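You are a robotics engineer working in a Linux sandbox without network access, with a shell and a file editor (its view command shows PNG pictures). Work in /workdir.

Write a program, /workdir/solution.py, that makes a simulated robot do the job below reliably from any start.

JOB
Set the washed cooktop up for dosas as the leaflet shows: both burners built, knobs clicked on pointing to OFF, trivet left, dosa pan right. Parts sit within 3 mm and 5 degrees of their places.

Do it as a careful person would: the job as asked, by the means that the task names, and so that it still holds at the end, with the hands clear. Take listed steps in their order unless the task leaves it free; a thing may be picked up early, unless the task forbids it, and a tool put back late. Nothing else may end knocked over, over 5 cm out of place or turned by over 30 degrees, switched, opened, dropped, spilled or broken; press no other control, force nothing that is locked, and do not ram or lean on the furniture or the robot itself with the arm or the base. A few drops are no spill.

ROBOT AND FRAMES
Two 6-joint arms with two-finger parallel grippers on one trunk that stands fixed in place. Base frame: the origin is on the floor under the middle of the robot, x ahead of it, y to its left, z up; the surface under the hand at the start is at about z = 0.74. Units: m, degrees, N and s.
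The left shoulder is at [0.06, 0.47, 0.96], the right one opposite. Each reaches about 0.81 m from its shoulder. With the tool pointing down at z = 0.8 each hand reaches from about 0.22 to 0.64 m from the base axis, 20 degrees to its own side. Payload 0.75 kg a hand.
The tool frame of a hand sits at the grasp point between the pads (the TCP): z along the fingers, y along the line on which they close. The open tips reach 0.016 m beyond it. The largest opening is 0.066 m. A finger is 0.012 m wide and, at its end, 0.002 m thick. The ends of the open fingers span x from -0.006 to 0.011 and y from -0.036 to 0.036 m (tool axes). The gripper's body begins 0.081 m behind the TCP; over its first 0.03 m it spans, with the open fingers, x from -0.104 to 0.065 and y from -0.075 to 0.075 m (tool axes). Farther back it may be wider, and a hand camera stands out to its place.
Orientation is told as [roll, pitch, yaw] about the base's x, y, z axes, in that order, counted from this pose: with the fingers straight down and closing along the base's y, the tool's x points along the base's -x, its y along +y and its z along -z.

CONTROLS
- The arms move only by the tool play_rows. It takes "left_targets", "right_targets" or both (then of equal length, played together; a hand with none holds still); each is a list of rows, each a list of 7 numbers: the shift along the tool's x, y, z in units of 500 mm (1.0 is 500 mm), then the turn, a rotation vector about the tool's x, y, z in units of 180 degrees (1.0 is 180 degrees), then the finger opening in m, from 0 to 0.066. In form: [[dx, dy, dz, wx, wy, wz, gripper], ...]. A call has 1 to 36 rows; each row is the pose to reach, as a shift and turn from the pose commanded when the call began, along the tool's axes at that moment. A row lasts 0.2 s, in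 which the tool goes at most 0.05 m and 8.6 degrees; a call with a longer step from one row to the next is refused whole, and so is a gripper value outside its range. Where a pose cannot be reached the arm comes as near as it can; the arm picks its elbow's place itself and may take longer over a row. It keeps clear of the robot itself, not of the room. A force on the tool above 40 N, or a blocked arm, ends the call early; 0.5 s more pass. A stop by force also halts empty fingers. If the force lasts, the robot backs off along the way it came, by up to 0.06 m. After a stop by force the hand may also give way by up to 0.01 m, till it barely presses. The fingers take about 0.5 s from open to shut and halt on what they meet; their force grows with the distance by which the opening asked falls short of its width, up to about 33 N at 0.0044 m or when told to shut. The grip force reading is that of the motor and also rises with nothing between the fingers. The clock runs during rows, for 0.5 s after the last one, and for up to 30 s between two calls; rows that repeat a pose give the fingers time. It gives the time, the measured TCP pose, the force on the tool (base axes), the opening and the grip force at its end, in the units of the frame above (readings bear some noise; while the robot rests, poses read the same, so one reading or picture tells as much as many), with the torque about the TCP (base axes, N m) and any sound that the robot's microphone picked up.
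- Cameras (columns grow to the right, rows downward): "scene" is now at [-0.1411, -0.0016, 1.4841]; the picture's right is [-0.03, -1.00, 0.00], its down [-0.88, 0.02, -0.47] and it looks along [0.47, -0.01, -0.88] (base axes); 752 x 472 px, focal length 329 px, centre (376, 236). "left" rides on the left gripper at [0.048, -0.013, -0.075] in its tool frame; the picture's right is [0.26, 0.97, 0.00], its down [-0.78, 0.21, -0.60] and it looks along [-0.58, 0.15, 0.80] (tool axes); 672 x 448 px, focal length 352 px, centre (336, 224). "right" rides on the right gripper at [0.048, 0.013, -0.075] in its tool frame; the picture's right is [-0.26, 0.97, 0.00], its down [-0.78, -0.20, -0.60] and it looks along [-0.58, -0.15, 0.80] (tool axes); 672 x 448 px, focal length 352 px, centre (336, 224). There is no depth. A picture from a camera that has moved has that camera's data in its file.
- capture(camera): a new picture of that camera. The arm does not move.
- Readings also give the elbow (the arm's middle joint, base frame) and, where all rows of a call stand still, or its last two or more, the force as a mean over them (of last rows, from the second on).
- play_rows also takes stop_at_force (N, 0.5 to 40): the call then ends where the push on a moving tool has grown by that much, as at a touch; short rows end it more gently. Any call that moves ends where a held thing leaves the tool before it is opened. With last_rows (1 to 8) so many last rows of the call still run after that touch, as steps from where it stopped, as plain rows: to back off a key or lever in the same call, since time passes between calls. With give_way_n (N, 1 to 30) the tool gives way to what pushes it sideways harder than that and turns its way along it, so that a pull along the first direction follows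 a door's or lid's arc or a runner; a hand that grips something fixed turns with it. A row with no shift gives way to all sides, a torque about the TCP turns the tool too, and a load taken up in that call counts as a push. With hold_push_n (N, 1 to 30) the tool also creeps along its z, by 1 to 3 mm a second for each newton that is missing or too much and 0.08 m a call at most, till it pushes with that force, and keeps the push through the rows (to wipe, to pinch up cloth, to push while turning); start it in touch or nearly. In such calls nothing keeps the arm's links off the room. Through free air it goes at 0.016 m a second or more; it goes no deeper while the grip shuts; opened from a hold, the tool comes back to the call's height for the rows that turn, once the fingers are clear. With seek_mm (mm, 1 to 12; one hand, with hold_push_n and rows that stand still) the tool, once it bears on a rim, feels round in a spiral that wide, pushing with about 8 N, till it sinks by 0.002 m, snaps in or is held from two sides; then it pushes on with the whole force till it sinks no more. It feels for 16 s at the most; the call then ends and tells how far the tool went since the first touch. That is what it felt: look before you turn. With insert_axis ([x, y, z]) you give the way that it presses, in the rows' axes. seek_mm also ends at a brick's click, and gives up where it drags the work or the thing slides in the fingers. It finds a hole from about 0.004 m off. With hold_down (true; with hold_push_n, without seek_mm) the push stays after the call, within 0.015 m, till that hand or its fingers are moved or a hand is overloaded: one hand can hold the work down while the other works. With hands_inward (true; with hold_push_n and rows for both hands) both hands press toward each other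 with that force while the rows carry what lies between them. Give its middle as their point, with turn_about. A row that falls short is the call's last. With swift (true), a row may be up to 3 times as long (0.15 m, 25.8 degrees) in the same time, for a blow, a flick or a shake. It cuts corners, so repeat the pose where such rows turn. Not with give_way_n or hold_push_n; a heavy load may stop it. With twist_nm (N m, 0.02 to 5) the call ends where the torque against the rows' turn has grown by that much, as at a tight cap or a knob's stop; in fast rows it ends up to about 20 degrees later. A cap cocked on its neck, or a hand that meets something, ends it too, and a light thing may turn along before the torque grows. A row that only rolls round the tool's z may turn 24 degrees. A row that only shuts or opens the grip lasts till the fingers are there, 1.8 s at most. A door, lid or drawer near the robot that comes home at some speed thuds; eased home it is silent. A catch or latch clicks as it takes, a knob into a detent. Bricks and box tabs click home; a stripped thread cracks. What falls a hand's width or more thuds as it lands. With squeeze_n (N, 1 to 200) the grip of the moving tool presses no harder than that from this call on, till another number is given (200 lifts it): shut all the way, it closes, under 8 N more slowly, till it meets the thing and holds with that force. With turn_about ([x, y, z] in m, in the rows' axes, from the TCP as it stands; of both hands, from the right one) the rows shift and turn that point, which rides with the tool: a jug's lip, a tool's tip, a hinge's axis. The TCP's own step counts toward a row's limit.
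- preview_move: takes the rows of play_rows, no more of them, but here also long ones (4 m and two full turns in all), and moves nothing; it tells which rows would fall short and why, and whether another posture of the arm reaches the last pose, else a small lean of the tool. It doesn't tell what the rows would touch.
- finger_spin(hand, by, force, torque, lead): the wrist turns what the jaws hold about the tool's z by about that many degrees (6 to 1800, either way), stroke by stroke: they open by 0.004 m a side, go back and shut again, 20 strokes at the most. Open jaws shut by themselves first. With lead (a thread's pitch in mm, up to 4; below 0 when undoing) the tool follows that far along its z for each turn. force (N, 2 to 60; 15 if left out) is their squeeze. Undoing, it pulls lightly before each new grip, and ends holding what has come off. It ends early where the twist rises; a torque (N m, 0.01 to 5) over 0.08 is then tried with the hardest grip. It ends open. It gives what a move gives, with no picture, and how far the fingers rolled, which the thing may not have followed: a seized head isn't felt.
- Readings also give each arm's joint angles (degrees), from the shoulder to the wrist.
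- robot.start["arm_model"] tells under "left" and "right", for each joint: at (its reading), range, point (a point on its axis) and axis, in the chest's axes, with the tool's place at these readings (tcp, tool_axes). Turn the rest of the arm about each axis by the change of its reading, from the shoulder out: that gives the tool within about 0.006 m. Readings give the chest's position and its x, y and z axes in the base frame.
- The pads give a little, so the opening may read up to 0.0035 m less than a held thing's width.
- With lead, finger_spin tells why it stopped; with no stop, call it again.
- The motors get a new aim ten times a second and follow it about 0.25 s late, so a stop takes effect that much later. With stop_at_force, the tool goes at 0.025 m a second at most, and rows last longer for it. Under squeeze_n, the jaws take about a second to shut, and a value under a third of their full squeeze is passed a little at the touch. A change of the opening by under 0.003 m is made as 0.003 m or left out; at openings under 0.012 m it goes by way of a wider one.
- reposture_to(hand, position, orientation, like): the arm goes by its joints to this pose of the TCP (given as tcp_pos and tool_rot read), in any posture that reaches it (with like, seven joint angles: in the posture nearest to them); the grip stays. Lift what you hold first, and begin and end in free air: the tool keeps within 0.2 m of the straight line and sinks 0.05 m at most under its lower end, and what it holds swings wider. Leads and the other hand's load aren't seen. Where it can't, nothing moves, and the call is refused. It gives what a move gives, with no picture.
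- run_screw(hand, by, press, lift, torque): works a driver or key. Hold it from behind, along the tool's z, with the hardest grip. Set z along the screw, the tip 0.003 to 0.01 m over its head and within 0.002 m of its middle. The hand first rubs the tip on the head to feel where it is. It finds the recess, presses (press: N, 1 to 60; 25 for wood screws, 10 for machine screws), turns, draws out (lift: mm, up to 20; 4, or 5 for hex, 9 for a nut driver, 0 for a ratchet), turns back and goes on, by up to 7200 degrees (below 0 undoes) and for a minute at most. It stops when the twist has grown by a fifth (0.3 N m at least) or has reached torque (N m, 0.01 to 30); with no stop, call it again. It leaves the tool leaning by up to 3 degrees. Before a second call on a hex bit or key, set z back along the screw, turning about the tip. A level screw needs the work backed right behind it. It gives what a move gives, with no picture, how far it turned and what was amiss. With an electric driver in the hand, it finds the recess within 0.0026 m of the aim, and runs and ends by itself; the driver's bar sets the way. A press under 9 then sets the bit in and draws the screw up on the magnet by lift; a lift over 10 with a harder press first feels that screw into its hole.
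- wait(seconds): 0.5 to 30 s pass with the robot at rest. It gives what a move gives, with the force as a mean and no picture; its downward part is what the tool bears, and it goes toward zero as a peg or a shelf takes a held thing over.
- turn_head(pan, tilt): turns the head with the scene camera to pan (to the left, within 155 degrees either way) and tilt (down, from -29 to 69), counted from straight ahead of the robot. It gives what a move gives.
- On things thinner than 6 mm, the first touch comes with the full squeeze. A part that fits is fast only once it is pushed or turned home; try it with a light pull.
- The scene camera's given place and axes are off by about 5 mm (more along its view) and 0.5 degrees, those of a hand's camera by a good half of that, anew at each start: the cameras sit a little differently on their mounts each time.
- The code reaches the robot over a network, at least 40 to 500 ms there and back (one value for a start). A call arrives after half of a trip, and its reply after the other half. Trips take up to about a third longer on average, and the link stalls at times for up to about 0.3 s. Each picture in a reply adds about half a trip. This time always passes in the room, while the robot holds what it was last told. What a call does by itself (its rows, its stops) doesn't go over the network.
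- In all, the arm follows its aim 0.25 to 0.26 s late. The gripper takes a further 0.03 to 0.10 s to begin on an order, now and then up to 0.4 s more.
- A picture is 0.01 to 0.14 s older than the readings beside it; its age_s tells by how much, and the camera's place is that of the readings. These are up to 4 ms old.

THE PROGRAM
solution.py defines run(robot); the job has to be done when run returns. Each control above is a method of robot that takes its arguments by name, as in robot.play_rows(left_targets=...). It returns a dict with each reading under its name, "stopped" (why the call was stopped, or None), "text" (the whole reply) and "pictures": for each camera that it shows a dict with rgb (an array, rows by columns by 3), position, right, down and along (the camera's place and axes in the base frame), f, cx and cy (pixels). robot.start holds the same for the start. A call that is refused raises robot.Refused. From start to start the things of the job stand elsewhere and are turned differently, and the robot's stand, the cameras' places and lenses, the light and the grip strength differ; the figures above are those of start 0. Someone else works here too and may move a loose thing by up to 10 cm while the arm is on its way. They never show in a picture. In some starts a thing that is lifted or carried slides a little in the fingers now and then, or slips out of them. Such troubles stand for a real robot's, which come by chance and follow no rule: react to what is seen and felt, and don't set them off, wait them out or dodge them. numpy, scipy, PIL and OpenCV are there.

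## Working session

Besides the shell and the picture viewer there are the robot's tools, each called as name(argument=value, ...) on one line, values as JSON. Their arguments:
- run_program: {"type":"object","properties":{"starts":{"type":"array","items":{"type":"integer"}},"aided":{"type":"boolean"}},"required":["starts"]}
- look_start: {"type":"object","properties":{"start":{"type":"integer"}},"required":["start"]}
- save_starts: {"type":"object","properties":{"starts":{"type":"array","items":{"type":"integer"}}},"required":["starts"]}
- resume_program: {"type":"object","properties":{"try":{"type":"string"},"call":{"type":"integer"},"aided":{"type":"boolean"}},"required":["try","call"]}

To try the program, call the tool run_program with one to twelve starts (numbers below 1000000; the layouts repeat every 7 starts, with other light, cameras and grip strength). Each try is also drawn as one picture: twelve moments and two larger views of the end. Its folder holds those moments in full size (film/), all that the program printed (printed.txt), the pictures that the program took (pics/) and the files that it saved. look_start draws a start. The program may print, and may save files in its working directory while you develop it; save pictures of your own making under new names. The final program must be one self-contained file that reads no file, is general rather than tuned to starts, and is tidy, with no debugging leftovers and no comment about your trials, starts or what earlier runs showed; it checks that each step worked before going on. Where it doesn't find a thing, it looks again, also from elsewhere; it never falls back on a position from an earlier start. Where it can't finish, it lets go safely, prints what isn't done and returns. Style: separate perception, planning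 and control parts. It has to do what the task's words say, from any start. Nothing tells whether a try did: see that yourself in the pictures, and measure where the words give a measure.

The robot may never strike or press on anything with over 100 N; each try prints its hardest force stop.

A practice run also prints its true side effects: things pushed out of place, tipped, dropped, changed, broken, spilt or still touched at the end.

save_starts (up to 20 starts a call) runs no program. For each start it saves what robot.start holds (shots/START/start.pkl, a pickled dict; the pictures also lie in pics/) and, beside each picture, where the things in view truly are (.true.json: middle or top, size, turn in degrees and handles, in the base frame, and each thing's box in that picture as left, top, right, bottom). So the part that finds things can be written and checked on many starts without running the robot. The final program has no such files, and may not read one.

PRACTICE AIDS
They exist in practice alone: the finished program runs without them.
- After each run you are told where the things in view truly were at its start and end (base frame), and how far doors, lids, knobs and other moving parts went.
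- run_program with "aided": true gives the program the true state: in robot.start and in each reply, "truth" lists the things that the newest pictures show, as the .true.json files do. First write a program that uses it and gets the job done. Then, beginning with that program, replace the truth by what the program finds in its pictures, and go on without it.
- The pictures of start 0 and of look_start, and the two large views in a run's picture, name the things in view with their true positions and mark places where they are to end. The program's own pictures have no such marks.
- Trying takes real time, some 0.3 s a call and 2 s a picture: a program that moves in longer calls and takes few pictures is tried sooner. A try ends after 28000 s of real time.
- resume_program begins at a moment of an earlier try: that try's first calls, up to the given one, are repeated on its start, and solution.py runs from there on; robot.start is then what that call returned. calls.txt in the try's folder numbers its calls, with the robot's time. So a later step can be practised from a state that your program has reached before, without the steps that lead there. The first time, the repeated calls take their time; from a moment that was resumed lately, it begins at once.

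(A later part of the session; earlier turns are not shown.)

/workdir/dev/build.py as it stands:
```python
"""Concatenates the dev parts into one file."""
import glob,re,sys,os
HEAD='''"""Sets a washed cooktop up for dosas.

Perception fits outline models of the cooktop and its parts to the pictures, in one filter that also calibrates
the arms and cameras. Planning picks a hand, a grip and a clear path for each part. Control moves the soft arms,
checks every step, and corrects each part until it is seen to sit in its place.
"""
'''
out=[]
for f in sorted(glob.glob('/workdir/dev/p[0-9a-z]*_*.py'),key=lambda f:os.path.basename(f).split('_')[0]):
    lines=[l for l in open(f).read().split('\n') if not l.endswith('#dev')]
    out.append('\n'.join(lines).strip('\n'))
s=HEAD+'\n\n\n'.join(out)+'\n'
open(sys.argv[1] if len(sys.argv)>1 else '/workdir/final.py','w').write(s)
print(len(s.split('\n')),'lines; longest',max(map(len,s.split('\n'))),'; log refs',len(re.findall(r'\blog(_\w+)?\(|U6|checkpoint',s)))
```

```bash
cd /workdir; cat dev/pb_hands.py
```

```text
from pa_looks import *  #dev

# ======================================================================================
# Control 3: taking a part and putting it down with one hand.
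# ======================================================================================

HOVER = {Cup: 0.037, Tray: 0.012, Crown: 0.015, Knob: 0.016, Support: 0.014, Trivet: 0.012}
WEIGHT = {Cup: 1.0, Tray: 0.5, Crown: 1.0, Knob: 0.2, Support: 2.3, Trivet: 1.5}
# How far a part shifts and turns in a grip, in mm and degrees about the tool's axes.
PLAY = {Cup: ((1.5, 1.5, 2), (3, 4, 4)), Tray: ((1.5, 0.5, 1.2), (1.2, 3, 3)), Crown: ((1.5, 1.5, 2), (3, 4, 4)),
        Knob: ((1.5, 1, 2), (1.2, 3, 1)), Support: ((1.5, 1.5, 2), (3, 4, 4)), Trivet: ((1.5, 1.5, 1), (1, 1, 1.5))}
DEPTH_ERROR = 0.014  # a support or trivet in the hand is this much farther from the camera than it seems
LIGHT_SQUEEZE, FULL_SQUEEZE = 16, 200
ROCKING_PUSH, KNOB_PUSHES = 9, (16, 23, 28, 33)


class Handler(Crew):
    def confirm(self, arm, part):
        """Makes sure that the part lies where it was thought to, and the same way round."""
        view, shape = self.snap(arm), part.shape
        if not self.spot(view, part):
            self.miss(part)
            raise Setback(f"the {shape.name} is not where it was")
        if shape.period == 360:
            found = sight(view, shape, part.pose, self.world.mask_for(view, part), head_start=shape.least_lead)
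            if abs(wrap(yaw_of(found.pose) - yaw_of(part.pose))) > 20:
                self.world.put(part, found.pose, leeway(shape, (4, 4, 1), 0.5, 4))
                self.spot(view, part)
                raise Setback(f"the {shape.name} is turned another way")

    def approach(self, arm, part, grip):
        """Comes to a stop just short of the grip, looking at the part on the way."""
        def stance(back):
            return backed(part.pose @ grip.taking[0], back)

        relief = Relief(self.world, [part])
        backs = [back for back in (FAR, 0.08) if joint_margin(arm.hand.joints_for(stance(back))) > 0
                 and all(room(relief, stance(share * back), OPEN) > 0.005 for share in (1, 0.7))]
        arm.opening = OPEN if backs else grip.opening
        for back in backs[:1]:
            self.travel(arm, stance(back))
            self.confirm(arm, part)
            arm.opening = grip.opening
            arm.glide(stance(NEAR), CARRY)
        if not backs:
            self.travel(arm, stance(NEAR))
        self.confirm(arm, part)
        if np.isinf(stance_cost(arm.hand, Relief(self.world, [part]), part.pose @ grip.taking, grip.opening)):
            raise Setback("there is no room for the grip")
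        arm.settle(stance(NEAR), FINGERTIP, tolerance=1.5 * MM)

    def reach_in(self, arm, tool):
        """Goes down to a grip. Fingers that have sunk too deep could hook the part, so they are drawn up again."""
        arm.glide(shifted(tool, -1.5 * MM * UP), SLOW, free=False)
        if (arm.tool - tool)[2, 3] < -4 * MM:
            log("SETBACK too deep", (arm.tool - tool)[2, 3] / MM)  #dev
            arm.settle(tool, FINGERTIP, tolerance=2.5 * MM, height_tolerance=3 * MM)
        log("at grip", difference(tool, arm.tool) / U6, "dz", (arm.tool - tool)[2, 3] / MM)  #dev
        if difference(tool, arm.tool)[2] < -4.5 * MM:
            raise Setback("the fingers have met something")

    def holds(self, arm, grip):
        """Whether the fingers are shut on the part, and it hasn't swung round between them since."""
        fits = abs(arm.gap - grip.width) < min(6 * MM, 0.5 * grip.width)
        return arm.opening == 0 and fits and arm.gap > arm.first_gap - 2.5 * MM

    def check_hold(self, arm, grip):
        if not self.holds(arm, grip):
            raise Setback("the grip doesn't hold")

    def rock(self, arm, part, grip):
        """Grips lightly with the fingertips pressed on the table, and rocks through the grip's poses."""
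        self.reach_in(arm, part.pose @ grip.taking[0])
        arm.load = -ROCKING_PUSH
        arm.glide(shifted(part.pose @ grip.taking[0], -2 * MM * UP), CREEP, free=False)
        arm.set_opening(0, rows=6, squeeze_n=LIGHT_SQUEEZE)
        log("rock from", difference(part.pose @ grip.taking[0], arm.tool) / U6, arm.gap / MM)  #dev
        self.check_hold(arm, grip)
        start = shifted(arm.tool, -MM * UP) @ inverse(grip.taking[0])
        arm.follow([leg_through(arm.hand, start @ grip.taking)], 1.5 * CREEP, free=False)
        log("rocked", difference(part.pose @ grip.taking[-1], arm.tool) / U6, arm.gap / MM)  #dev

    def take(self, arm, part, grip):
        world = self.world
        self.approach(arm, part, grip)
        log_truth(self, part, "before")  #dev
        if len(grip.taking) > 1:
            self.rock(arm, part, grip)
            held = inverse(grip.holding)
        else:
            self.reach_in(arm, part.pose @ grip.taking[0])
            held = inverse(arm.tool) @ part.pose @ grip.taking[0] @ inverse(grip.holding)
        arm.set_opening(0, rows=4, squeeze_n=FULL_SQUEEZE)
        log("gap", arm.gap / MM, self.link.readings[arm.name + "_gripper_force"])  #dev
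        self.check_hold(arm, grip)
        aside = way_out(Relief(world, [part]), part.shape, part.pose)
        part.shape, part.fallen = part.shape.guises[0], False
        world.put(part, held, slack(held, *PLAY[type(part.shape)]), arm.hand)
        arm.load = WEIGHT[type(part.shape)]
        log("aside", aside / MM)  #dev
        steps = [0 * UP, EASE, aside + 2 * MM * UP, aside + 0.028 * UP]
        arm.follow([leg_through(arm.hand, [shifted(arm.tool, step) for step in steps])], SLOW)
        self.check_hold(arm, grip)
        self.spot(self.snap(arm), part)
        log("gap", arm.gap / MM, "in hand", difference(inverse(grip.holding), part.pose) / U6, self.link.readings[arm.name + "_contact_force"])  #dev
        log_truth(self, part, "lifted")  #dev

    def look(self, arm, part):
        return self.spot(self.get_bearings(arm), part)

    def put(self, arm, part, seat, grip):
        """Brings the held part to a seat (in the cooktop's frame) and lets go of it."""
        world, kind = self.world, type(part.shape)
        touching = seat @ grip.leaving[0] @ inverse(grip.holding)

        def stance(height):
            return shifted(world.cooktop.pose @ touching, height * UP) @ inverse(part.pose)

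        self.travel(arm, stance(HOVER[kind] + 0.02), carried=part, pace=CARRY)
        self.check_hold(arm, grip)
        world.loosen(part, slack(part.pose, (1, 0.3, 0.7), (0.5, 0.75 * PLAY[kind][1][1], 0.5)))
        self.look(arm, part)
        log("gap", arm.gap / MM, "in hand", difference(inverse(grip.holding), part.pose) / U6, self.link.readings[arm.name + "_contact_force"])  #dev
        arm.glide(stance(HOVER[kind]), SLOW)
        world.loosen(part, slack(part.pose, 0.3, 0.3))
        self.look(arm, part)
        self.check_hold(arm, grip)
        log_truth(self, part, "hover")  #dev
        if kind is Knob and abs(seat[0, 3] - Cooktop.DIAL_X) < MM:
            self.thread(arm, part, stance, grip)
            self.click(arm, part, KNOB_PUSHES if grip.width < 0.02 else ())
        elif kind in (Support, Trivet):
            sight = stance(0)[:3, :3] @ (part.pose - arm.hand.mount)[:3, 3]
            self.lay(arm, part, shifted(stance(0), -DEPTH_ERROR * sight * [1, 1, 0]))
        else:
            self.land(arm, part, stance, grip)
        self.snap(arm); log_truth(self, part, "down")  #dev
        self.let_go(arm, part, seat, grip)

    def land(self, arm, part, stance, grip):
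        kind = type(part.shape)
        arm.settle(stance(HOVER[kind]), part.pose[:3, 3])
        landing = stance(-2 * MM) @ inverse(grip.leaving[0]) @ grip.leaving
        arm.follow([leg_through(arm.hand, [arm.tool, *landing])], SLOW if kind is Cup else CREEP, free=False)
        log("down", (arm.tool @ part.pose - landing[-1] @ part.pose)[:3, 3] / MM - 2 * UP, difference(landing[-1], arm.tool)[3:] / DEG, self.link.readings[arm.name + "_contact_force"])  #dev
        if (arm.tool @ part.pose - landing[-1] @ part.pose)[2, 3] > 9 * MM:
            raise Setback(f"the {part.shape.name} doesn't go down")
        arm.relax()

    def lay(self, arm, part, tool, height=2.5 * MM):
        """Holds the part true just over its seat, so that it settles straight down when the fingers open.
        The lead that the arm takes on against a touch is not kept, as it would drive a finger into the part."""
        target, bias = shifted(tool, height * UP), arm.bias
        arm.glide(target, CREEP, free=False)
        arm.settle(target, part.pose[:3, 3], tolerance=0.7 * MM, height_tolerance=2 * MM, tries=6)
        arm.bias = bias
        log("laid", (arm.tool @ part.pose - tool @ part.pose)[:3, 3] / MM, difference(tool, arm.tool)[3:] / DEG)  #dev

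    def thread(self, arm, knob, stance, grip):
        """Lowers a knob over its spindle, trying again a little to each side if need be, and turns it true."""
        for aside in (0 * UP, 0 * UP, *rim_points(2.2 * MM, 0, 6, arc=(0, 300))):
            arm.settle(shifted(stance(HOVER[Knob]), aside), knob.pose[:3, 3], tolerance=0.6 * MM)
            self.link.sounds = ""
            arm.glide(shifted(stance(7 * MM), aside), CREEP, free=False)
            arm.load = -4
            arm.glide(shifted(stance(2 * MM), aside), CREEP, free=False)
            log("thread", (arm.tool @ knob.pose - stance(0) @ knob.pose)[:3, 3] / MM, yaw_of(arm.tool @ inverse(stance(0))), self.link.readings[arm.name + "_contact_force"])  #dev
            on_spindle = (arm.tool @ knob.pose - stance(0) @ knob.pose)[2, 3] < 6.5 * MM
            if not on_spindle:
                log("SETBACK in thread", aside / MM)  #dev
                arm.load = 0.0
                arm.glide(shifted(stance(HOVER[Knob]), aside), CREEP)
            self.world.loosen(knob, slack(knob.pose, 0.7, (0.7, 2, 0.7)))
            self.look(arm, knob)
            if on_spindle:
                return self.turn_true(arm, knob, stance(0) @ knob.pose)
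            self.check_hold(arm, grip)
        raise Setback("the knob doesn't go onto its spindle")

    def turn_true(self, arm, knob, goal):
        """Turns a knob about its spindle until it points as the goal does."""
        for _ in range(3):
            where = arm.tool @ knob.pose
            angle = wrap(yaw_of(goal) - yaw_of(where))
            log("turn true", angle, self.link.readings[arm.name + "_wrist_torque"])  #dev
            if abs(angle) < 1:
                return
            arm.glide(hinge(where[:3, 3], rot_z(angle)) @ arm.tool, CREEP, free=False)

    def click(self, arm, knob, pushes):
        """Pushes a knob down, harder each time, until it is heard to snap on."""
        def snapped():
            return "snap" in self.link.sounds or "click" in self.link.sounds

        tool = arm.tool
        for push in pushes:
            if not snapped():
                arm.load = -push
                arm.glide(shifted(tool, -MM * UP), CREEP, free=False)
                self.link.call("wait", seconds=0.5)
                log("press", push, (arm.tool - tool)[:3, 3] / MM, self.link.readings[arm.name + "_contact_force"], self.link.sounds)  #dev
        arm.relax()
        if snapped():
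            self.clicked.add(knob)

    def lay_swung(self, arm, tray, seat):
        """Lets a tray that has swung round in the fingers hang freely, and lays it over its well right side up."""
        world, goal = self.world, self.world.cooktop.pose @ seat
        arm.follow([leg_through(arm.hand, [arm.tool, raised(arm.hand, arm.tool, goal[2, 3] + 0.2)])], SLOW)
        grip = swung_grip(tray.pose, -arm.tool[2, :3])
        world.put(tray, inverse(grip.holding), spread(10, 3), arm.hand)
        self.link.capture("scene"); log_truth(self, tray, "hanging")  #dev
        tool = goal @ grip.turned(Stances(Relief(world), tray.shape, goal).best(arm.hand, grip, False)[1]).leaving[0]
        self.travel(arm, shifted(tool, 0.03 * UP), carried=tray, pace=CARRY)
        self.get_bearings(arm)
        self.link.capture("scene"); log_truth(self, tray, "over")  #dev
        arm.glide(tool, SLOW, free=False)
        self.link.capture("scene"); log_truth(self, tray, "down")  #dev
        self.let_go(arm, tray, seat, grip, 0.085)

    def let_go(self, arm, part, seat, grip, retreat=NEAR):
        self.expect_at(part, seat)
        arm.set_opening(grip.opening, rows=4, squeeze_n=FULL_SQUEEZE)
        arm.load = 0.0
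        arm.glide(backed(arm.tool, retreat), SLOW)

    def expect_at(self, part, seat):
        self.world.put(part, self.world.cooktop.pose @ seat, leeway(part.shape, (3, 3, 0.6), 0.6, 3))

    def adjust(self, arm, part, seat, grip, via=()):
        """Corrects a part by what it was seen to be off from above. The slanting view from the grip is less true,
        so it only tells how far the part has been moved since. It is lifted, or slid `via` shifts from its seat."""
        world, kind = self.world, type(part.shape)
        correction = world.cooktop.pose @ seat @ inverse(part.pose)
        self.approach(arm, part, grip)
        self.reach_in(arm, part.pose @ grip.holding)
        world.loosen(part, leeway(part.shape, 2, 1, 1))
        self.spot(self.snap(arm), part)
        goal, held = correction @ part.pose, inverse(arm.tool) @ part.pose
        log_truth(self, part, "before")  #dev
        arm.set_opening(0, rows=4, squeeze_n=FULL_SQUEEZE)
        self.check_hold(arm, grip)
        world.put(part, held, slack(held, *PLAY[kind]), arm.hand)
        if kind is not Knob and not via:
            arm.load = WEIGHT[kind]
            arm.glide(shifted(arm.tool, 5 * MM * UP), CREEP, free=False)
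        self.spot(self.snap(arm), part)
        log("gap", arm.gap / MM, "moved in hand", difference(held, part.pose) / U6); log_truth(self, part, "lifted")  #dev
        if kind is Knob:
            self.link.sounds = ""
            self.turn_true(arm, part, goal)
            self.click(arm, part, KNOB_PUSHES)
        else:
            for shift in via:
                self.lay(arm, part, shifted(goal, shift) @ inverse(part.pose), 0)
                self.snap(arm); log_truth(self, part, "via")  #dev
            self.lay(arm, part, goal @ inverse(part.pose), 0 if via else 1.5 * MM)
        self.snap(arm); log_truth(self, part, "down")  #dev
        self.let_go(arm, part, seat, grip)

    def reach_into_well(self, arm, tool, opening):
        """Goes by the cooktop alone, as a tray is not seen well from close by."""
        arm.opening = opening
        self.travel(arm, backed(self.world.cooktop.pose @ tool, NEAR))
        self.get_bearings(arm)
        arm.settle(backed(self.world.cooktop.pose @ tool, NEAR), FINGERTIP)
        self.reach_in(arm, self.world.cooktop.pose @ tool)

    def reseat(self, arm, tray, seat, grip):
        """Lifts a tray out of its well and lays it in again, without turning it."""
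        self.reach_into_well(arm, seat @ grip.taking[0], grip.opening)
        arm.set_opening(0, rows=4, squeeze_n=FULL_SQUEEZE)
        log("gap", arm.gap / MM, "well"); self.snap(arm); log_truth(self, tray, "gripped")  #dev
        self.check_hold(arm, grip)
        landing = self.world.cooktop.pose @ seat @ grip.leaving
        over = shifted(landing[0], EASE)
        arm.follow([leg_through(arm.hand, [arm.tool, raised(arm.hand, arm.tool, over[2, 3]), over])], SLOW)
        arm.settle(over, FINGERTIP)
        log("gap", arm.gap / MM, "over"); self.snap(arm); log_truth(self, tray, "over")  #dev
        arm.follow([leg_through(arm.hand, [arm.tool, *landing])], CREEP, free=False)
        log("gap", arm.gap / MM, "down"); self.snap(arm); log_truth(self, tray, "down")  #dev
        self.let_go(arm, tray, seat, grip)

    def centre(self, arm, tray, seat, grip, overshoot):
        """Pushes a tray to the middle of its well, backward and then forward, with the open fingers in its hole.
        It aims past the middle by a share of what the tray is off."""
        off = (inverse(self.world.cooktop.pose) @ tray.pose - seat)[:3, 3] * [1, 1, 0]
        aimed = shifted(seat, -overshoot * off)

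        def stance(shift=0):
            return self.world.cooktop.pose @ aimed @ shifted(grip.holding, shift)

        self.reach_into_well(arm, aimed @ grip.holding, OPEN)
        ahead = unit((grip.taking[1] - grip.taking[0])[:3, 3])
        for way, spare in ((-ahead, 0), (ahead, 1.4 * MM)):
            for share in (0.7, 0.9, 1, 1):
                here = inverse(self.world.cooktop.pose @ aimed) @ arm.tool
                gone, stroke = (here - grip.holding)[:3, 3], centring_stroke(here, way) - spare
                if stroke > 0.8 * MM:
                    rise = gone[2] / 2 * UP
                    stroke = centring_stroke(shifted(here, -rise), way) - spare
                    arm.glide(stance((gone @ way + share * stroke) * way + rise), CREEP)
                here = inverse(self.world.cooktop.pose @ aimed) @ arm.tool; log("stroke", way @ ahead, "spare", centring_stroke(here, way) / MM, "along", (here - grip.holding)[:3, 3] @ ahead / MM, "aside", (here - grip.holding)[:3, 3] @ np.cross(UP, ahead) / MM, "z", (here - grip.holding)[2, 3] / MM)  #dev
            self.snap(arm); log_truth(self, tray, "stroke"); log("ahead", ahead, "seat", (self.world.cooktop.pose @ seat)[:3, 3] / MM)  #dev
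        arm.glide(stance(), CREEP)
        arm.glide(backed(stance(), NEAR), SLOW)
        self.expect_at(tray, seat)

    def back_off(self, arm):
        """Opens the hand, after lowering what it still holds onto whatever is under it, and draws it back."""
        for part in self.world.parts:
            if part.holder is arm.hand:
                if arm.gap > 2 * MM:
                    drop = Relief(self.world).above(apply(arm.tool @ part.pose, part.shape.skin), 0).min()
                    with suppress(Setback):
                        arm.glide(shifted(arm.tool, -max(drop, 0) * UP), SLOW, free=False)
                part.pose = arm.tool @ part.pose
                self.miss(part, fallen=True)
        arm.load, arm.bias = 0.0, np.zeros(6)
        gripped = arm.opening == 0
        if gripped:
            arm.set_opening(max(arm.gap + 0.014, arm.former_opening), rows=4, squeeze_n=FULL_SQUEEZE)
        if gripped or Relief(self.world).above(apply(arm.tool, FINGERTIP), 0.03) < 0.02:
            with suppress(Setback):
                arm.glide(backed(arm.tool, NEAR + 0.005), SLOW)
```

```bash
cd /workdir; cat dev/p8_grips.py; cat dev/x_swing.py; python3 dev/build.py tmp/cur.py; diff versions/v5.py tmp/cur.py
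```

```text
from p7_paths import *  #dev

# ======================================================================================
# Planning 2: which hand takes a part, how, and where it puts it.
# ======================================================================================

HALF_TIP = 0.0048
NEAR, FAR = 0.04, 0.12  # how far the hand stands back from a grip to look at the part


@dataclass
class Grip:
    """Tool poses in a part's frame: those it goes through in `taking` the part, the one it has while `holding` it,
    and those for `leaving` it, from the first touch on. The fingers hold at the gap `width`, and they come and go
    with the gap `opening`."""
    taking: list
    holding: np.ndarray
    leaving: list
    width: float
    opening: float
    cost: float

    def turned(self, angle):
        spin = flat_pose(0, 0, 0, angle)
        return replace(self, taking=[spin @ tool for tool in self.taking], holding=spin @ self.holding,
                       leaving=[spin @ tool for tool in self.leaving])


def backed(tool, distance):
    return shifted(tool, -distance * tool[:3, 2])


def grips(point, heading, width, opening, tilts, lean=0.0, depth=0.0):
    """Grips across `heading`, tilted about the closing line and leaning along it; lengths in mm.
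    The fingertips go `depth` past the point or, with no depth, down to its height."""
    found = []
    for tilt in tilts:
        for spin in (0, 180):
            axes = rot_z(heading) @ rot_x(lean) @ tool_facing(0, tilt, spin)
            tip = np.multiply(point, MM) + (depth * MM * axes[:, 2] if depth else HALF_TIP * abs(axes[2, 0]) * UP)
            tool = pose(tip - axes @ FINGERTIP, axes)
            found.append(Grip([tool], tool, [tool], width * MM, opening * MM, (tilt / 25) ** 2))
    return found


def tray_grips(spin):
    """A tray's inner lip lies flat on the table. Rocking about the inner fingertip raises that side of the tray and
    works the lip up the pad. A tray hangs square to the fingers, so a hand that has to tilt to reach its place
    lands it on one edge and lets it swing flat between the fingers."""
    def raising(x, z, angle):
        return hinge(np.array([x, 0, z]) * MM, rot_y(-angle))

    def taking(tilt):
        tool = grips((68, 0, 0), 90, 43, 52, (tilt,))[spin].holding
        return [raising(46.5, 0, angle) @ tool for angle in np.linspace(0, 23, 7)]

    def leaving(tilt):
        lip, rim, edge = apply(landed, np.array([(46.5, 0, 2), (89.5, 0, 10.5), (0, -87 * np.sign(tilt), 9)]) * MM)
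        swings = [hinge(lip, turn(unit(rim - lip) * angle * DEG)) for angle in np.linspace(tilt, 0, 5 if tilt else 1)]
        creep = np.array([0, 0.11 * MM * tilt, 0])
        return [shifted(swings[0] @ landed @ holding, edge - apply(swing, edge) - creep) for swing in swings]

    holding = grips((66.5, 0, 7), 90, 43, 52, (0,), lean=-17, depth=11.2)[spin].holding @ pose((1.5 * MM, 0, 0))
    landed = raising(-88, 12, 3.5)
    takings = [(taking(tilt), (tilt / 7) ** 2) for tilt in (0, -5, 5, -10, 10)]
    leavings = [(leaving(tilt), (tilt / 20) ** 2) for tilt in range(-30, 31, 5)]
    return [Grip(take, holding, leave, 43 * MM, 52 * MM, first + last)
            for take, first in takings for leave, last in leavings]


def well_grips(tilt):
    """In a well there is room under a tray's lip, and the outer fingertip rests on the cooktop.
    The tray may swing square to the fingers, so it is lowered as if it were hinged on its low edge."""
    arc = [np.array([0, 87 * np.sign(tilt) * (math.cos(angle) - 1), 87 * abs(math.sin(angle)) + 1.5]) * MM
           for angle in np.linspace(tilt, 0, 5) * DEG]
    return [replace(grip, leaving=[shifted(grip.holding, step) for step in arc])
            for grip in grips((66.5, 0, 3.3), 90, 43, 52, (tilt,), lean=-17)]


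def swung_grip(held, down):
    """A tray that swings round between the fingers ends up pinched by its sloping wall, hanging `down` (tool axes).
    The hand can't lie flat enough to set it down level, so it leaves it leaning on its far edge."""
    inner = np.sign(held[1, 3])
    axes = rot_x(-inner * 106.5)
    holding = inverse(pose(0.044 * unit(down - (down @ axes[:, 2]) * axes[:, 2]), axes))
    leaning = hinge(np.array([0, -inner * 88, 9]) * MM, rot_x(inner * 22))
    return Grip([holding], holding, [shifted(leaning @ holding, (0, -inner * 5 * MM, 4 * MM))], 0, 30 * MM, 0)


def cup_grips(tilts):
    return grips((0, 0, 55), 0, 57.4, 66, tilts, depth=10)


def crown_grips(tilts):
    return grips((0, 0, 0.5), 0, 56.8, 66, tilts)


def support_grips(tilts):
    return grips((71, 0, 24), 90, 53.5, 66, tilts, depth=12)


def trivet_grips(tilts):
    sides = (((48.2, -7, 0.5), 90), ((-48.4, -6, 0.5), 90), ((0, 42.7, 0.5), 0), ((0, -42.8, 0.5), 0))
    return [grip for point, heading in sides for grip in grips(point, heading, 17, 29, tilts)]


def last_resort(spares):
    """Grips that are less sure, for when the others don't reach."""
    return [replace(grip, cost=grip.cost + 6) for grip in spares]


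GRIPS = {
    Cup: cup_grips(range(0, 41, 5)),
    ToppledCup: [replace(grip, taking=[CUP_ON_ITS_SIDE @ flat_pose(0, 0, 0, roll) @ grip.holding],
                         cost=((tilt - 50) / 25) ** 2 + (roll / 15) ** 2)
                 for tilt in range(30, 86, 5) for grip in cup_grips([tilt]) for roll in range(-30, 31, 15)],
    Crown: crown_grips(range(0, 36, 5)) + last_resort(crown_grips((40, 45))),
    Knob: grips((0, 0, 20.5), 0, 12, 24, range(-24, 25, 8)) + last_resort(
        [grip for heading in range(0, 180, 15) for grip in grips((0, 0, 2), heading, 42, 54, (-20, 0, 20))]),
    Tray: tray_grips(0) + tray_grips(1),
    Support: support_grips(range(-30, 31, 6)) + last_resort(support_grips((-48, -42, -36, 36, 42, 48))),
    Trivet: trivet_grips(range(-24, 25, 8)) + last_resort(trivet_grips((-40, -32, 32, 40))),
}
BY_THE_STEM = [replace(grip, holding=inverse(CUP_ON_ITS_SIDE) @ grip.holding, cost=grip.cost + (lean / 20) ** 2)
               for lean in range(-30, 31, 15) for grip in grips((-23, 0, 19), 0, 30, 42, range(0, 51, 10), lean, 8)]
RESEATING = [grip for tilt in range(-40, 41, 5) for grip in well_grips(tilt)]
# The open fingers go down on either side of the cup, into the tray's hole, and push its lip to and fro.
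CENTRING = [replace(grip, taking=[grip.holding, shifted(grip.holding, (0.018, 0, 0))])
            for grip in grips((3, 0, -6.5), 0, 66, 66, range(0, 46, 5))]


def centring_stroke(tool, way):
    """How far the open fingers go this way until they touch the lip of a tray that sits in the frame's middle."""
    points = apply(tool, finger_points(OPEN, np.linspace(0, 0.3, 35)))
    points = points[points[:, 2] < max(Tray.LIP_TOP, points[:, 2].min() + MM)]
    aside = points @ np.cross(way, UP)
    return (np.sqrt(np.maximum(Tray.HOLE ** 2 - aside ** 2, 0)) - points @ way).min()


def room(relief, tool, opening):
    """How near the gripper comes to anything, but for its fingertips to what lies under them."""
    body, fingers = apply(tool, BODY), apply(tool, finger_points(opening))
    for berth in (0.0175, 0.0125, 0.0075, 0.005, 0.0025):
        if relief.above(body, berth).min() > berth and relief.above(fingers, berth).min() > -0.008:
            return berth
    return 0.0


def posture_cost(joints):
    """Prefers postures far from the joints' ends and with a bent elbow, which is the steadier."""
    margin = joint_margin(joints)
    return np.inf if margin < 1 else (max(12 - margin, 0) / 6) ** 2 + (max(58 - joints[ELBOW], 0) / 14) ** 2


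def stance_cost(hand, relief, tools, opening):
    """How awkward it is to come to the first of these tool poses and to leave from the last; infinite if impossible."""
    cost = posture_cost(hand.joints_for(tools[0]))
    if np.isfinite(cost):
        cost = (cost + posture_cost(hand.joints_for(shifted(tools[-1], 0.04 * UP)))) / 2
    if not np.isfinite(cost):
        return np.inf
    tools = [backed(tools[0], NEAR), backed(tools[0], NEAR / 2), *tools[:-2:3], *tools[-2:]]
    leg = leg_through(hand, tools)
    if leg is None or min(map(joint_margin, leg)) < 0:
        return np.inf
    least = min(room(relief, tool, opening) for tool in tools)
    return cost + (0.01 / least) ** 2 if least else np.inf


@dataclass
class Move:
    hand: Hand
    grip: Grip
    goal: np.ndarray
    cost: float


class Stances:
    """For a part's pose: the cheapest of its like turns for each hand and grip, as (cost, turn)."""

    def __init__(self, relief, shape, part_pose):
        self.relief, self.shape, self.pose, self.known = relief, shape, part_pose, {}
        self.eased = shifted(part_pose, way_out(relief, shape, part_pose))

    def cost(self, hand, grip, tools):
        placed = [*(self.pose @ tools), self.eased @ tools[-1]]
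        return stance_cost(hand, self.relief, placed, grip.opening)

    def best(self, hand, grip, taking):
        tools = grip.taking if taking else grip.leaving[::-1]
        key = (hand, np.array(tools).tobytes())
            self.known[key] = min((self.cost(hand, grip, flat_pose(0, 0, 0, angle) @ tools), angle)
                                  for angle in range(0, 360, self.shape.period or 10))


def best_move(hands, source, target, choice=None):
    """The cheapest way to bring a part from one pose to another with a single grip."""
    best = Move(None, None, None, np.inf)
    for hand in hands:
        if max(norm(end.pose[:3, 3] - hand.linkage.shoulder) for end in (source, target)) > 0.85:
            continue
        for grip in choice or GRIPS[type(source.shape)]:
            leaving, last_turn = target.best(hand, grip, taking=False)
            if grip.cost + leaving < best.cost:
                taking, first_turn = source.best(hand, grip, taking=True)
                if grip.cost + leaving + taking < best.cost:
                    goal = target.pose @ flat_pose(0, 0, 0, last_turn - first_turn)
                    best = Move(hand, grip.turned(first_turn), goal, grip.cost + leaving + taking)
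    return best


def plan_move(world, part, goal, stopovers, detour=6.0):
    """The next move toward the goal: straight there, or to a stopover for another grip or the other hand."""
    relief, hands, upright = Relief(world, [part]), world.hands.values(), part.shape.guises[0]
    source, target = Stances(relief, part.shape, part.pose), Stances(relief, upright, goal)
    best = best_move(hands, source, target)
    for stopover in stopovers if best.cost > detour + 4 else ():
        middle = Stances(relief, upright, stopover)
        first = best_move(hands, source, middle)
        if first.cost + detour < best.cost:
            cost = first.cost + detour + best_move(hands, middle, target).cost
            best = replace(first, cost=cost) if cost < best.cost else best
    return best if np.isfinite(best.cost) else None


def cheapest(moves):
    return min((move for move in moves if np.isfinite(move.cost)), key=lambda move: move.cost, default=None)


def plan_clearing(world, cup, goal, stopovers):
    """Where a toppled cup's body can't be got at, it is first moved by its stem to a stopover, still lying."""
    relief, hands = Relief(world, [cup]), world.hands.values()
    source, target, moves = Stances(relief, cup.shape, cup.pose), Stances(relief, Cup(), goal), []
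    for stopover in stopovers:
        middle = Stances(relief, cup.shape, stopover)
        first = best_move(hands, source, middle, BY_THE_STEM)
        if np.isfinite(first.cost):
            moves.append(replace(first, cost=first.cost + best_move(hands, middle, target).cost))
    return cheapest(moves)


def plan_reseating(world, tray, goal):
    """The best hand and grip for lifting a tray out of its well, by a side whose lip has the well's hollow under it.
    Off the middle, its rim drops into the well and catches there; the opposite side stands high."""
    relief, off, moves = Relief(world, [tray]), (inverse(goal) @ tray.pose)[:3, 3] * [1, 1, 0], []
    for hand, grip, angle in product(world.hands.values(), RESEATING, range(-180, 180, 10)):
        heading = math.atan2(off[1], off[0]) / DEG + angle
        if 0.042 < norm(off + Tray.HOLE * rot_z(heading)[:, 0]) < Cooktop.WELL_RADIUS - 2 * MM:
            grip = grip.turned(heading)
            grip.taking = [shifted(grip.holding, off)]
            cost = sum(stance_cost(hand, relief, goal @ tools, grip.opening)
                       for tools in (grip.taking, grip.leaving[::-1]))
            moves.append(Move(hand, grip, goal, grip.cost + cost + (angle / 40) ** 2))
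    return cheapest(moves)


def plan_adjustment(world, part, goal):
    """The best hand and grip for shifting a part that already lies close to its goal."""
    kind = type(part.shape)
    stances = Stances(Relief(world, world.parts), part.shape, goal) if kind is Tray else Stances(
        Relief(world, [part]), part.shape, part.pose)
    turned = yaw_of(inverse(goal) @ part.pose)
    like, moves = turned - wrap(turned, kind.period) if kind.period else 0, []
    for hand, grip in product(world.hands.values(), CENTRING if kind is Tray else GRIPS[kind]):
        cost, angle = stances.best(hand, grip, taking=True)
        moves.append(Move(hand, grip.turned(angle), goal @ flat_pose(0, 0, 0, like), grip.cost + cost))
    return cheapest(moves)
from drv import *
import devlog
def tray_truth(c,arm,label):
    c.link.call('capture',camera='scene')
    T=[t for t in devlog.S['truth'] if 'tray' in t['name']]; t=min(T,key=lambda t:norm(np.array(t['centre'])-arm.tool[:3,3]))
    print(label,'gap %.1f'%(arm.gap/MM),'centre',np.array(t['centre'])*1000,'tilt',t['tilt'],'yaw',t['yaw'],'in tool',apply(inverse(arm.tool),np.array(t['centre']))*1000,'up in tool',arm.tool[2,:3])
def sync(c,side=0):
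    arm=c.arms[side]; c.link.call('wait',seconds=.5); arm.opening=0; arm.former_opening=.052; arm.first_gap=.042; arm.bias=np.zeros(6)
    for a in c.arms: a.aim=read_tool(c.link.readings,a.name)
    arm.halt()
    tray=[p for p in c.world.parts if isinstance(p.shape,Tray)]; tray=min(tray,key=lambda p:-p.pose[1,3]*arm.hand.side)
    return arm,tray
def raise_it(c):
    arm,tray=sync(c); tray_truth(c,arm,'swung')
    tray.pose=None
    for _ in range(2):
        arm.follow([leg_through(arm.hand,[arm.tool,raised(arm.hand,arm.tool,arm.tool[2,3]+.05)])],SLOW); tray_truth(c,arm,'raised'); c.snap(arm)
def recover(c,side=0,inner=-1):
    arm,tray=sync(c,side); tray_truth(c,arm,'swung')
    place=[p for p in c.places if p.kind is Tray][side]; place.part=tray
    c.world.put(tray,pose((0,inner*.064,-.016)),spread(1,1),arm.hand); arm.load=.5
    c.lay_swung(arm,tray,place.seat); tray_truth(c,arm,'laid')
    c.fill(place); tray_truth(c,arm,'end')
def misplace(offsets):
  def go(c):
    c.link.call('wait',seconds=.5)
    for side,offs in offsets:
        place=[p for p in c.places if p.kind is Tray][side]; arm=c.arms[side]
        if place.part not in c.seated: c.fill(place)
        for off in offs:
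            c.seated.discard(place.part); goal=c.aim_for(place)
            m=min((m for m in [plan_reseating(c.world,place.part,goal)]),key=lambda m:m.cost); arm=c.arm_of(m.hand)
            g=replace(m.grip,leaving=[shifted(t,np.r_[off,13]*MM) for t in m.grip.leaving])
            try: c.reseat(arm,place.part,place.seat,g)
            except Setback as e: print('setup failed',e); c.let_go_of_all()
            c.expect_at(place.part,shifted(place.seat,np.r_[off,11]*MM)); c.world.loosen(place.part,leeway(Tray,(5,5,2),0,0))
            c.link.call('capture',camera='scene'); t=min([t for t in devlog.S['truth'] if 'tray' in t['name']],key=lambda t:norm(np.array(t['centre'])-goal[:3,3])); n=devlog.S['n']; log('##### OFFSET',side,off)
            try: c.TRIES=8; c.fill(place); ok='OK'
            except Impasse as e: ok='FAILED'
            print(side,off,np.array(t['centre'])*1000,t['tilt'],ok,n,devlog.S['n']-n)
            if ok!='OK': return
  return go
2955 lines; longest 120 ; log refs 0
1443a1444,1453
> def swung_grip(held, down):
>     """A tray that swings round between the fingers ends up pinched by its sloping wall, hanging `down` (tool axes).
>     The hand can't lie flat enough to set it down level, so it leaves it leaning on its far edge."""
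>     inner = np.sign(held[1, 3])
>     axes = rot_x(-inner * 106.5)
>     holding = inverse(pose(0.044 * unit(down - (down @ axes[:, 2]) * axes[:, 2]), axes))
>     leaning = hinge(np.array([0, -inner * 88, 9]) * MM, rot_x(inner * 22))
>     return Grip([holding], holding, [shifted(leaning @ holding, (0, -inner * 5 * MM, 4 * MM))], 0, 30 * MM, 0)
> 
> 
1599,1600c1609,1610
<     """The best hand and grip for lifting a tray out of its well. Off the middle, its rim drops into the well
<     and catches there; on the opposite side it stands high enough to be gripped."""
---
>     """The best hand and grip for lifting a tray out of its well, by a side whose lip has the well's hollow under it.
>     Off the middle, its rim drops into the well and catches there; the opposite side stands high."""
1603,1606c1613,1619
<         grip = grip.turned(math.atan2(off[1], off[0]) / DEG + angle)
<         grip.taking = [shifted(grip.holding, off)]
<         costs = [stance_cost(hand, relief, goal @ tools, grip.opening) for tools in (grip.taking, grip.leaving[::-1])]
<         moves.append(Move(hand, grip, goal, grip.cost + sum(costs) + (angle / 40) ** 2))
---
>         heading = math.atan2(off[1], off[0]) / DEG + angle
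>         if 0.042 < norm(off + Tray.HOLE * rot_z(heading)[:, 0]) < Cooktop.WELL_RADIUS - 2 * MM:
>             grip = grip.turned(heading)
>             grip.taking = [shifted(grip.holding, off)]
>             cost = sum(stance_cost(hand, relief, goal @ tools, grip.opening)
>                        for tools in (grip.taking, grip.leaving[::-1]))
>             moves.append(Move(hand, grip, goal, grip.cost + cost + (angle / 40) ** 2))
2244a2258
>         self.check_hold(arm, grip)
2321c2335,2347
<     def let_go(self, arm, part, seat, grip):
---
>     def lay_swung(self, arm, tray, seat):
>         """Lets a tray that has swung round in the fingers hang freely, and lays it over its well right side up."""
>         world, goal = self.world, self.world.cooktop.pose @ seat
>         arm.follow([leg_through(arm.hand, [arm.tool, raised(arm.hand, arm.tool, goal[2, 3] + 0.2)])], SLOW)
>         grip = swung_grip(tray.pose, -arm.tool[2, :3])
>         world.put(tray, inverse(grip.holding), spread(10, 3), arm.hand)
>         tool = goal @ grip.turned(Stances(Relief(world), tray.shape, goal).best(arm.hand, grip, False)[1]).leaving[0]
>         self.travel(arm, shifted(tool, 0.03 * UP), carried=tray, pace=CARRY)
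>         self.get_bearings(arm)
>         arm.glide(tool, SLOW, free=False)
>         self.let_go(arm, tray, seat, grip, 0.085)
> 
>     def let_go(self, arm, part, seat, grip, retreat=NEAR):
2325c2351
<         arm.glide(backed(arm.tool, NEAR), SLOW)
---
>         arm.glide(backed(arm.tool, retreat), SLOW)
2763c2789
<         return norm((place.part.pose - self.world.cooktop.pose @ place.seat)[:3, 3]) < 0.11
---
>         return norm((place.part.pose - self.world.cooktop.pose @ place.seat)[:3, 3]) < 0.13
2828c2854
<             except Setback:
---
>             except Setback as setback:
2833,2835c2859,2863
<                     if norm((arm.tool @ part.pose - self.world.cooktop.pose @ seat)[:3, 3]) > 0.03:
<                         raise
<                     return self.let_go(arm, part, seat, grip)
---
>                     if norm((arm.tool @ part.pose - self.world.cooktop.pose @ seat)[:3, 3]) < 0.03:
>                         return self.let_go(arm, part, seat, grip)
>                     if isinstance(part.shape, Tray) and arm.gap < 0.03 and "left the tool" not in str(setback):
>                         return self.lay_swung(arm, part, seat)
>                     raise
```

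```bash
cd /workdir; grep -v "settle\|sighting\|short" runs/106_start209/log.txt | awk -F'[][ ]' '($2>=467 && $2<=590)' | grep -i "=====\|misfit\|SETBACK\|FAILED\|truth\|gripped\|stroke" | cut -c1-190 | head -80
```

```text
[471 1174s] SETBACK the drip tray is not where it was put
[475 1181s] MISFIT left drip tray [-1.98  1.95  0.82] lean 0.379 yaw 0
[475 1181s] TRUTH left Tray [583.  87. 830.] z [823. 838.] yaw -108 tilt 0 | est-true [-1.06 -2.43  2.92] dyaw 0 lean 0.335
[475 1181s] ===== left drip tray left adjust reseat tilt 38.4 38.4 w 43 cost 6.52 goal [ -0.  135.  -10.9] 0
[481 1194s] TRUTH gripped Tray [588.  76. 836.] z [812. 859.] yaw -110 tilt 7 | est-true [-6.07  8.54 -3.03] dyaw 0 lean 0.337
[481 1194s] SETBACK the grip doesn't hold
[487 1208s] MISFIT left drip tray [  1.86 -15.93   2.62] lean 5.04 yaw 0
[487 1208s] TRUTH left Tray [587.  69. 833.] z [813. 853.] yaw -111 tilt 6 | est-true [-1.41 -1.81  1.81] dyaw 0 lean 5.01
[487 1208s] ===== left drip tray left adjust reseat tilt 34.1 34.1 w 43 cost 4.25 goal [  0.  135.  -10.9] 0
[492 1219s] TRUTH gripped Tray [587.  70. 834.] z [813. 854.] yaw -110 tilt 7 | est-true [-1.42 -2.79  0.79] dyaw 0 lean 5.01
[496 1233s] SETBACK the hand is blocked
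[502 1247s] MISFIT left drip tray [ -3.09 -16.06   2.7 ] lean 5.95 yaw 0
[502 1247s] TRUTH left Tray [582.  69. 833.] z [815. 852.] yaw -107 tilt 6 | est-true [-1.21 -2.06  1.92] dyaw 0 lean 5.92
[502 1247s] ===== left drip tray left adjust reseat tilt 34.1 34.1 w 43 cost 3.71 goal [  0.  135.  -10.9] 0
[509 1262s] TRUTH gripped Tray [582.  70. 834.] z [814. 853.] yaw -106 tilt 7 | est-true [-1.22 -3.03  0.89] dyaw 0 lean 5.92
[513 1276s] SETBACK the hand is blocked
[519 1289s] MISFIT left drip tray [-10.32 -11.58   2.9 ] lean 5.67 yaw 0
[519 1289s] TRUTH left Tray [575.  73. 833.] z [813. 853.] yaw -104 tilt 6 | est-true [-1.04 -1.78  2.25] dyaw 0 lean 5.63
[519 1289s] ===== left drip tray left adjust reseat tilt 29.9 29.9 w 43 cost 3.31 goal [  0.  135.  -10.9] 0
[526 1305s] TRUTH gripped Tray [571.  74. 835.] z [815. 854.] yaw -100 tilt 6 | est-true [ 3.   -2.81  0.24] dyaw 0 lean 5.63
[532 1323s] SETBACK the hand is blocked
[536 1334s] MISFIT left drip tray [-10.6  -11.49   3.11] lean 5.7 yaw 0
[536 1334s] TRUTH left Tray [575.  74. 833.] z [813. 853.] yaw -99 tilt 6 | est-true [-1.31 -2.82  2.32] dyaw 0 lean 5.66
[536 1334s] ===== left drip tray left adjust reseat tilt 29.9 29.9 w 43 cost 3.31 goal [  0.  135.  -10.9] 0
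[544 1352s] TRUTH gripped Tray [571.  74. 834.] z [811. 856.] yaw -98 tilt 7 | est-true [ 2.72 -2.86  1.31] dyaw 0 lean 5.67
[547 1357s] TRUTH over Tray [578.  96. 879.] z [855. 902.] yaw -97 tilt 7 | est-true [ -4.28 -24.86 -43.69] dyaw 0 lean 5.67
[549 1362s] TRUTH down Tray [580.  88. 839.] z [820. 857.] yaw -97 tilt 5 | est-true [ -6.28 -16.86  -3.69] dyaw 0 lean 5.67
[553 1373s] MISFIT left drip tray [-3.21  2.61 -0.27] lean 0.299 yaw 0
[553 1373s] TRUTH left Tray [582.  87. 830.] z [823. 837.] yaw -97 tilt 0 | est-true [-1.31 -2.27  1.98] dyaw 0 lean 0.258
[553 1373s] ===== left drip tray left adjust centre tilt 30 30 w 66 cost 1.96 goal [  0.  135.  -10.9] 0
[557 1386s] stroke -1 spare 5.61 along -13.7 aside 0.572 z 0.971
[558 1388s] stroke -1 spare 6.27 along -15.4 aside 0.828 z 2.45
[559 1390s] stroke -1 spare -4.48 along -20.7 aside 0.748 z -0.417
[559 1390s] stroke -1 spare -4.48 along -20.7 aside 0.748 z -0.417
[560 1390s] TRUTH stroke Tray [582.  87. 830.] z [823. 837.] yaw -97 tilt 0 | est-true [-1.32 -2.24  1.97] dyaw 0 lean 0.258
[561 1394s] stroke 1 spare 10 along 11.4 aside -2.56 z 1.07
[562 1396s] stroke 1 spare 6.61 along 18.1 aside 0.213 z 2.36
[563 1398s] stroke 1 spare -1.6 along 25.5 aside 0.901 z 2.82
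[563 1398s] stroke 1 spare -1.6 along 25.5 aside 0.901 z 2.82
[564 1398s] TRUTH stroke Tray [588.  84. 830.] z [823. 837.] yaw -98 tilt 0 | est-true [-7.32  0.76  1.97] dyaw 0 lean 0.258
[568 1412s] MISFIT left drip tray [ 2.68 -0.66 -0.27] lean 0.381 yaw 0
[568 1412s] TRUTH left Tray [588.  84. 830.] z [823. 837.] yaw -98 tilt 0 | est-true [-1.42 -2.53  1.96] dyaw 0 lean 0.342
[568 1412s] ===== left drip tray left adjust centre tilt 30 30 w 66 cost 1.96 goal [  0.  135.  -10.9] 0
[573 1426s] stroke -1 spare 3.87 along -10.6 aside 0.549 z -1.38
[574 1429s] stroke -1 spare 2.32 along -15.1 aside -0.0703 z -0.48
[575 1431s] stroke -1 spare 0.327 along -16.7 aside -1.15 z 0.321
[575 1431s] stroke -1 spare 0.327 along -16.7 aside -1.15 z 0.321
[576 1431s] TRUTH stroke Tray [584.  86. 830.] z [823. 837.] yaw -99 tilt 0 | est-true [ 2.58 -4.5   1.95] dyaw 0 lean 0.342
[577 1434s] stroke 1 spare 12.5 along 10.8 aside -0.746 z -0.595
[578 1437s] stroke 1 spare 4.98 along 19 aside -0.0528 z -0.487
[579 1439s] stroke 1 spare 1.02 along 23.2 aside 0.0606 z 0.586
[579 1439s] stroke 1 spare 1.02 along 23.2 aside 0.0606 z 0.586
[580 1439s] TRUTH stroke Tray [585.  85. 830.] z [823. 838.] yaw -99 tilt 0 | est-true [ 1.58 -3.5   1.95] dyaw 0 lean 0.342
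```

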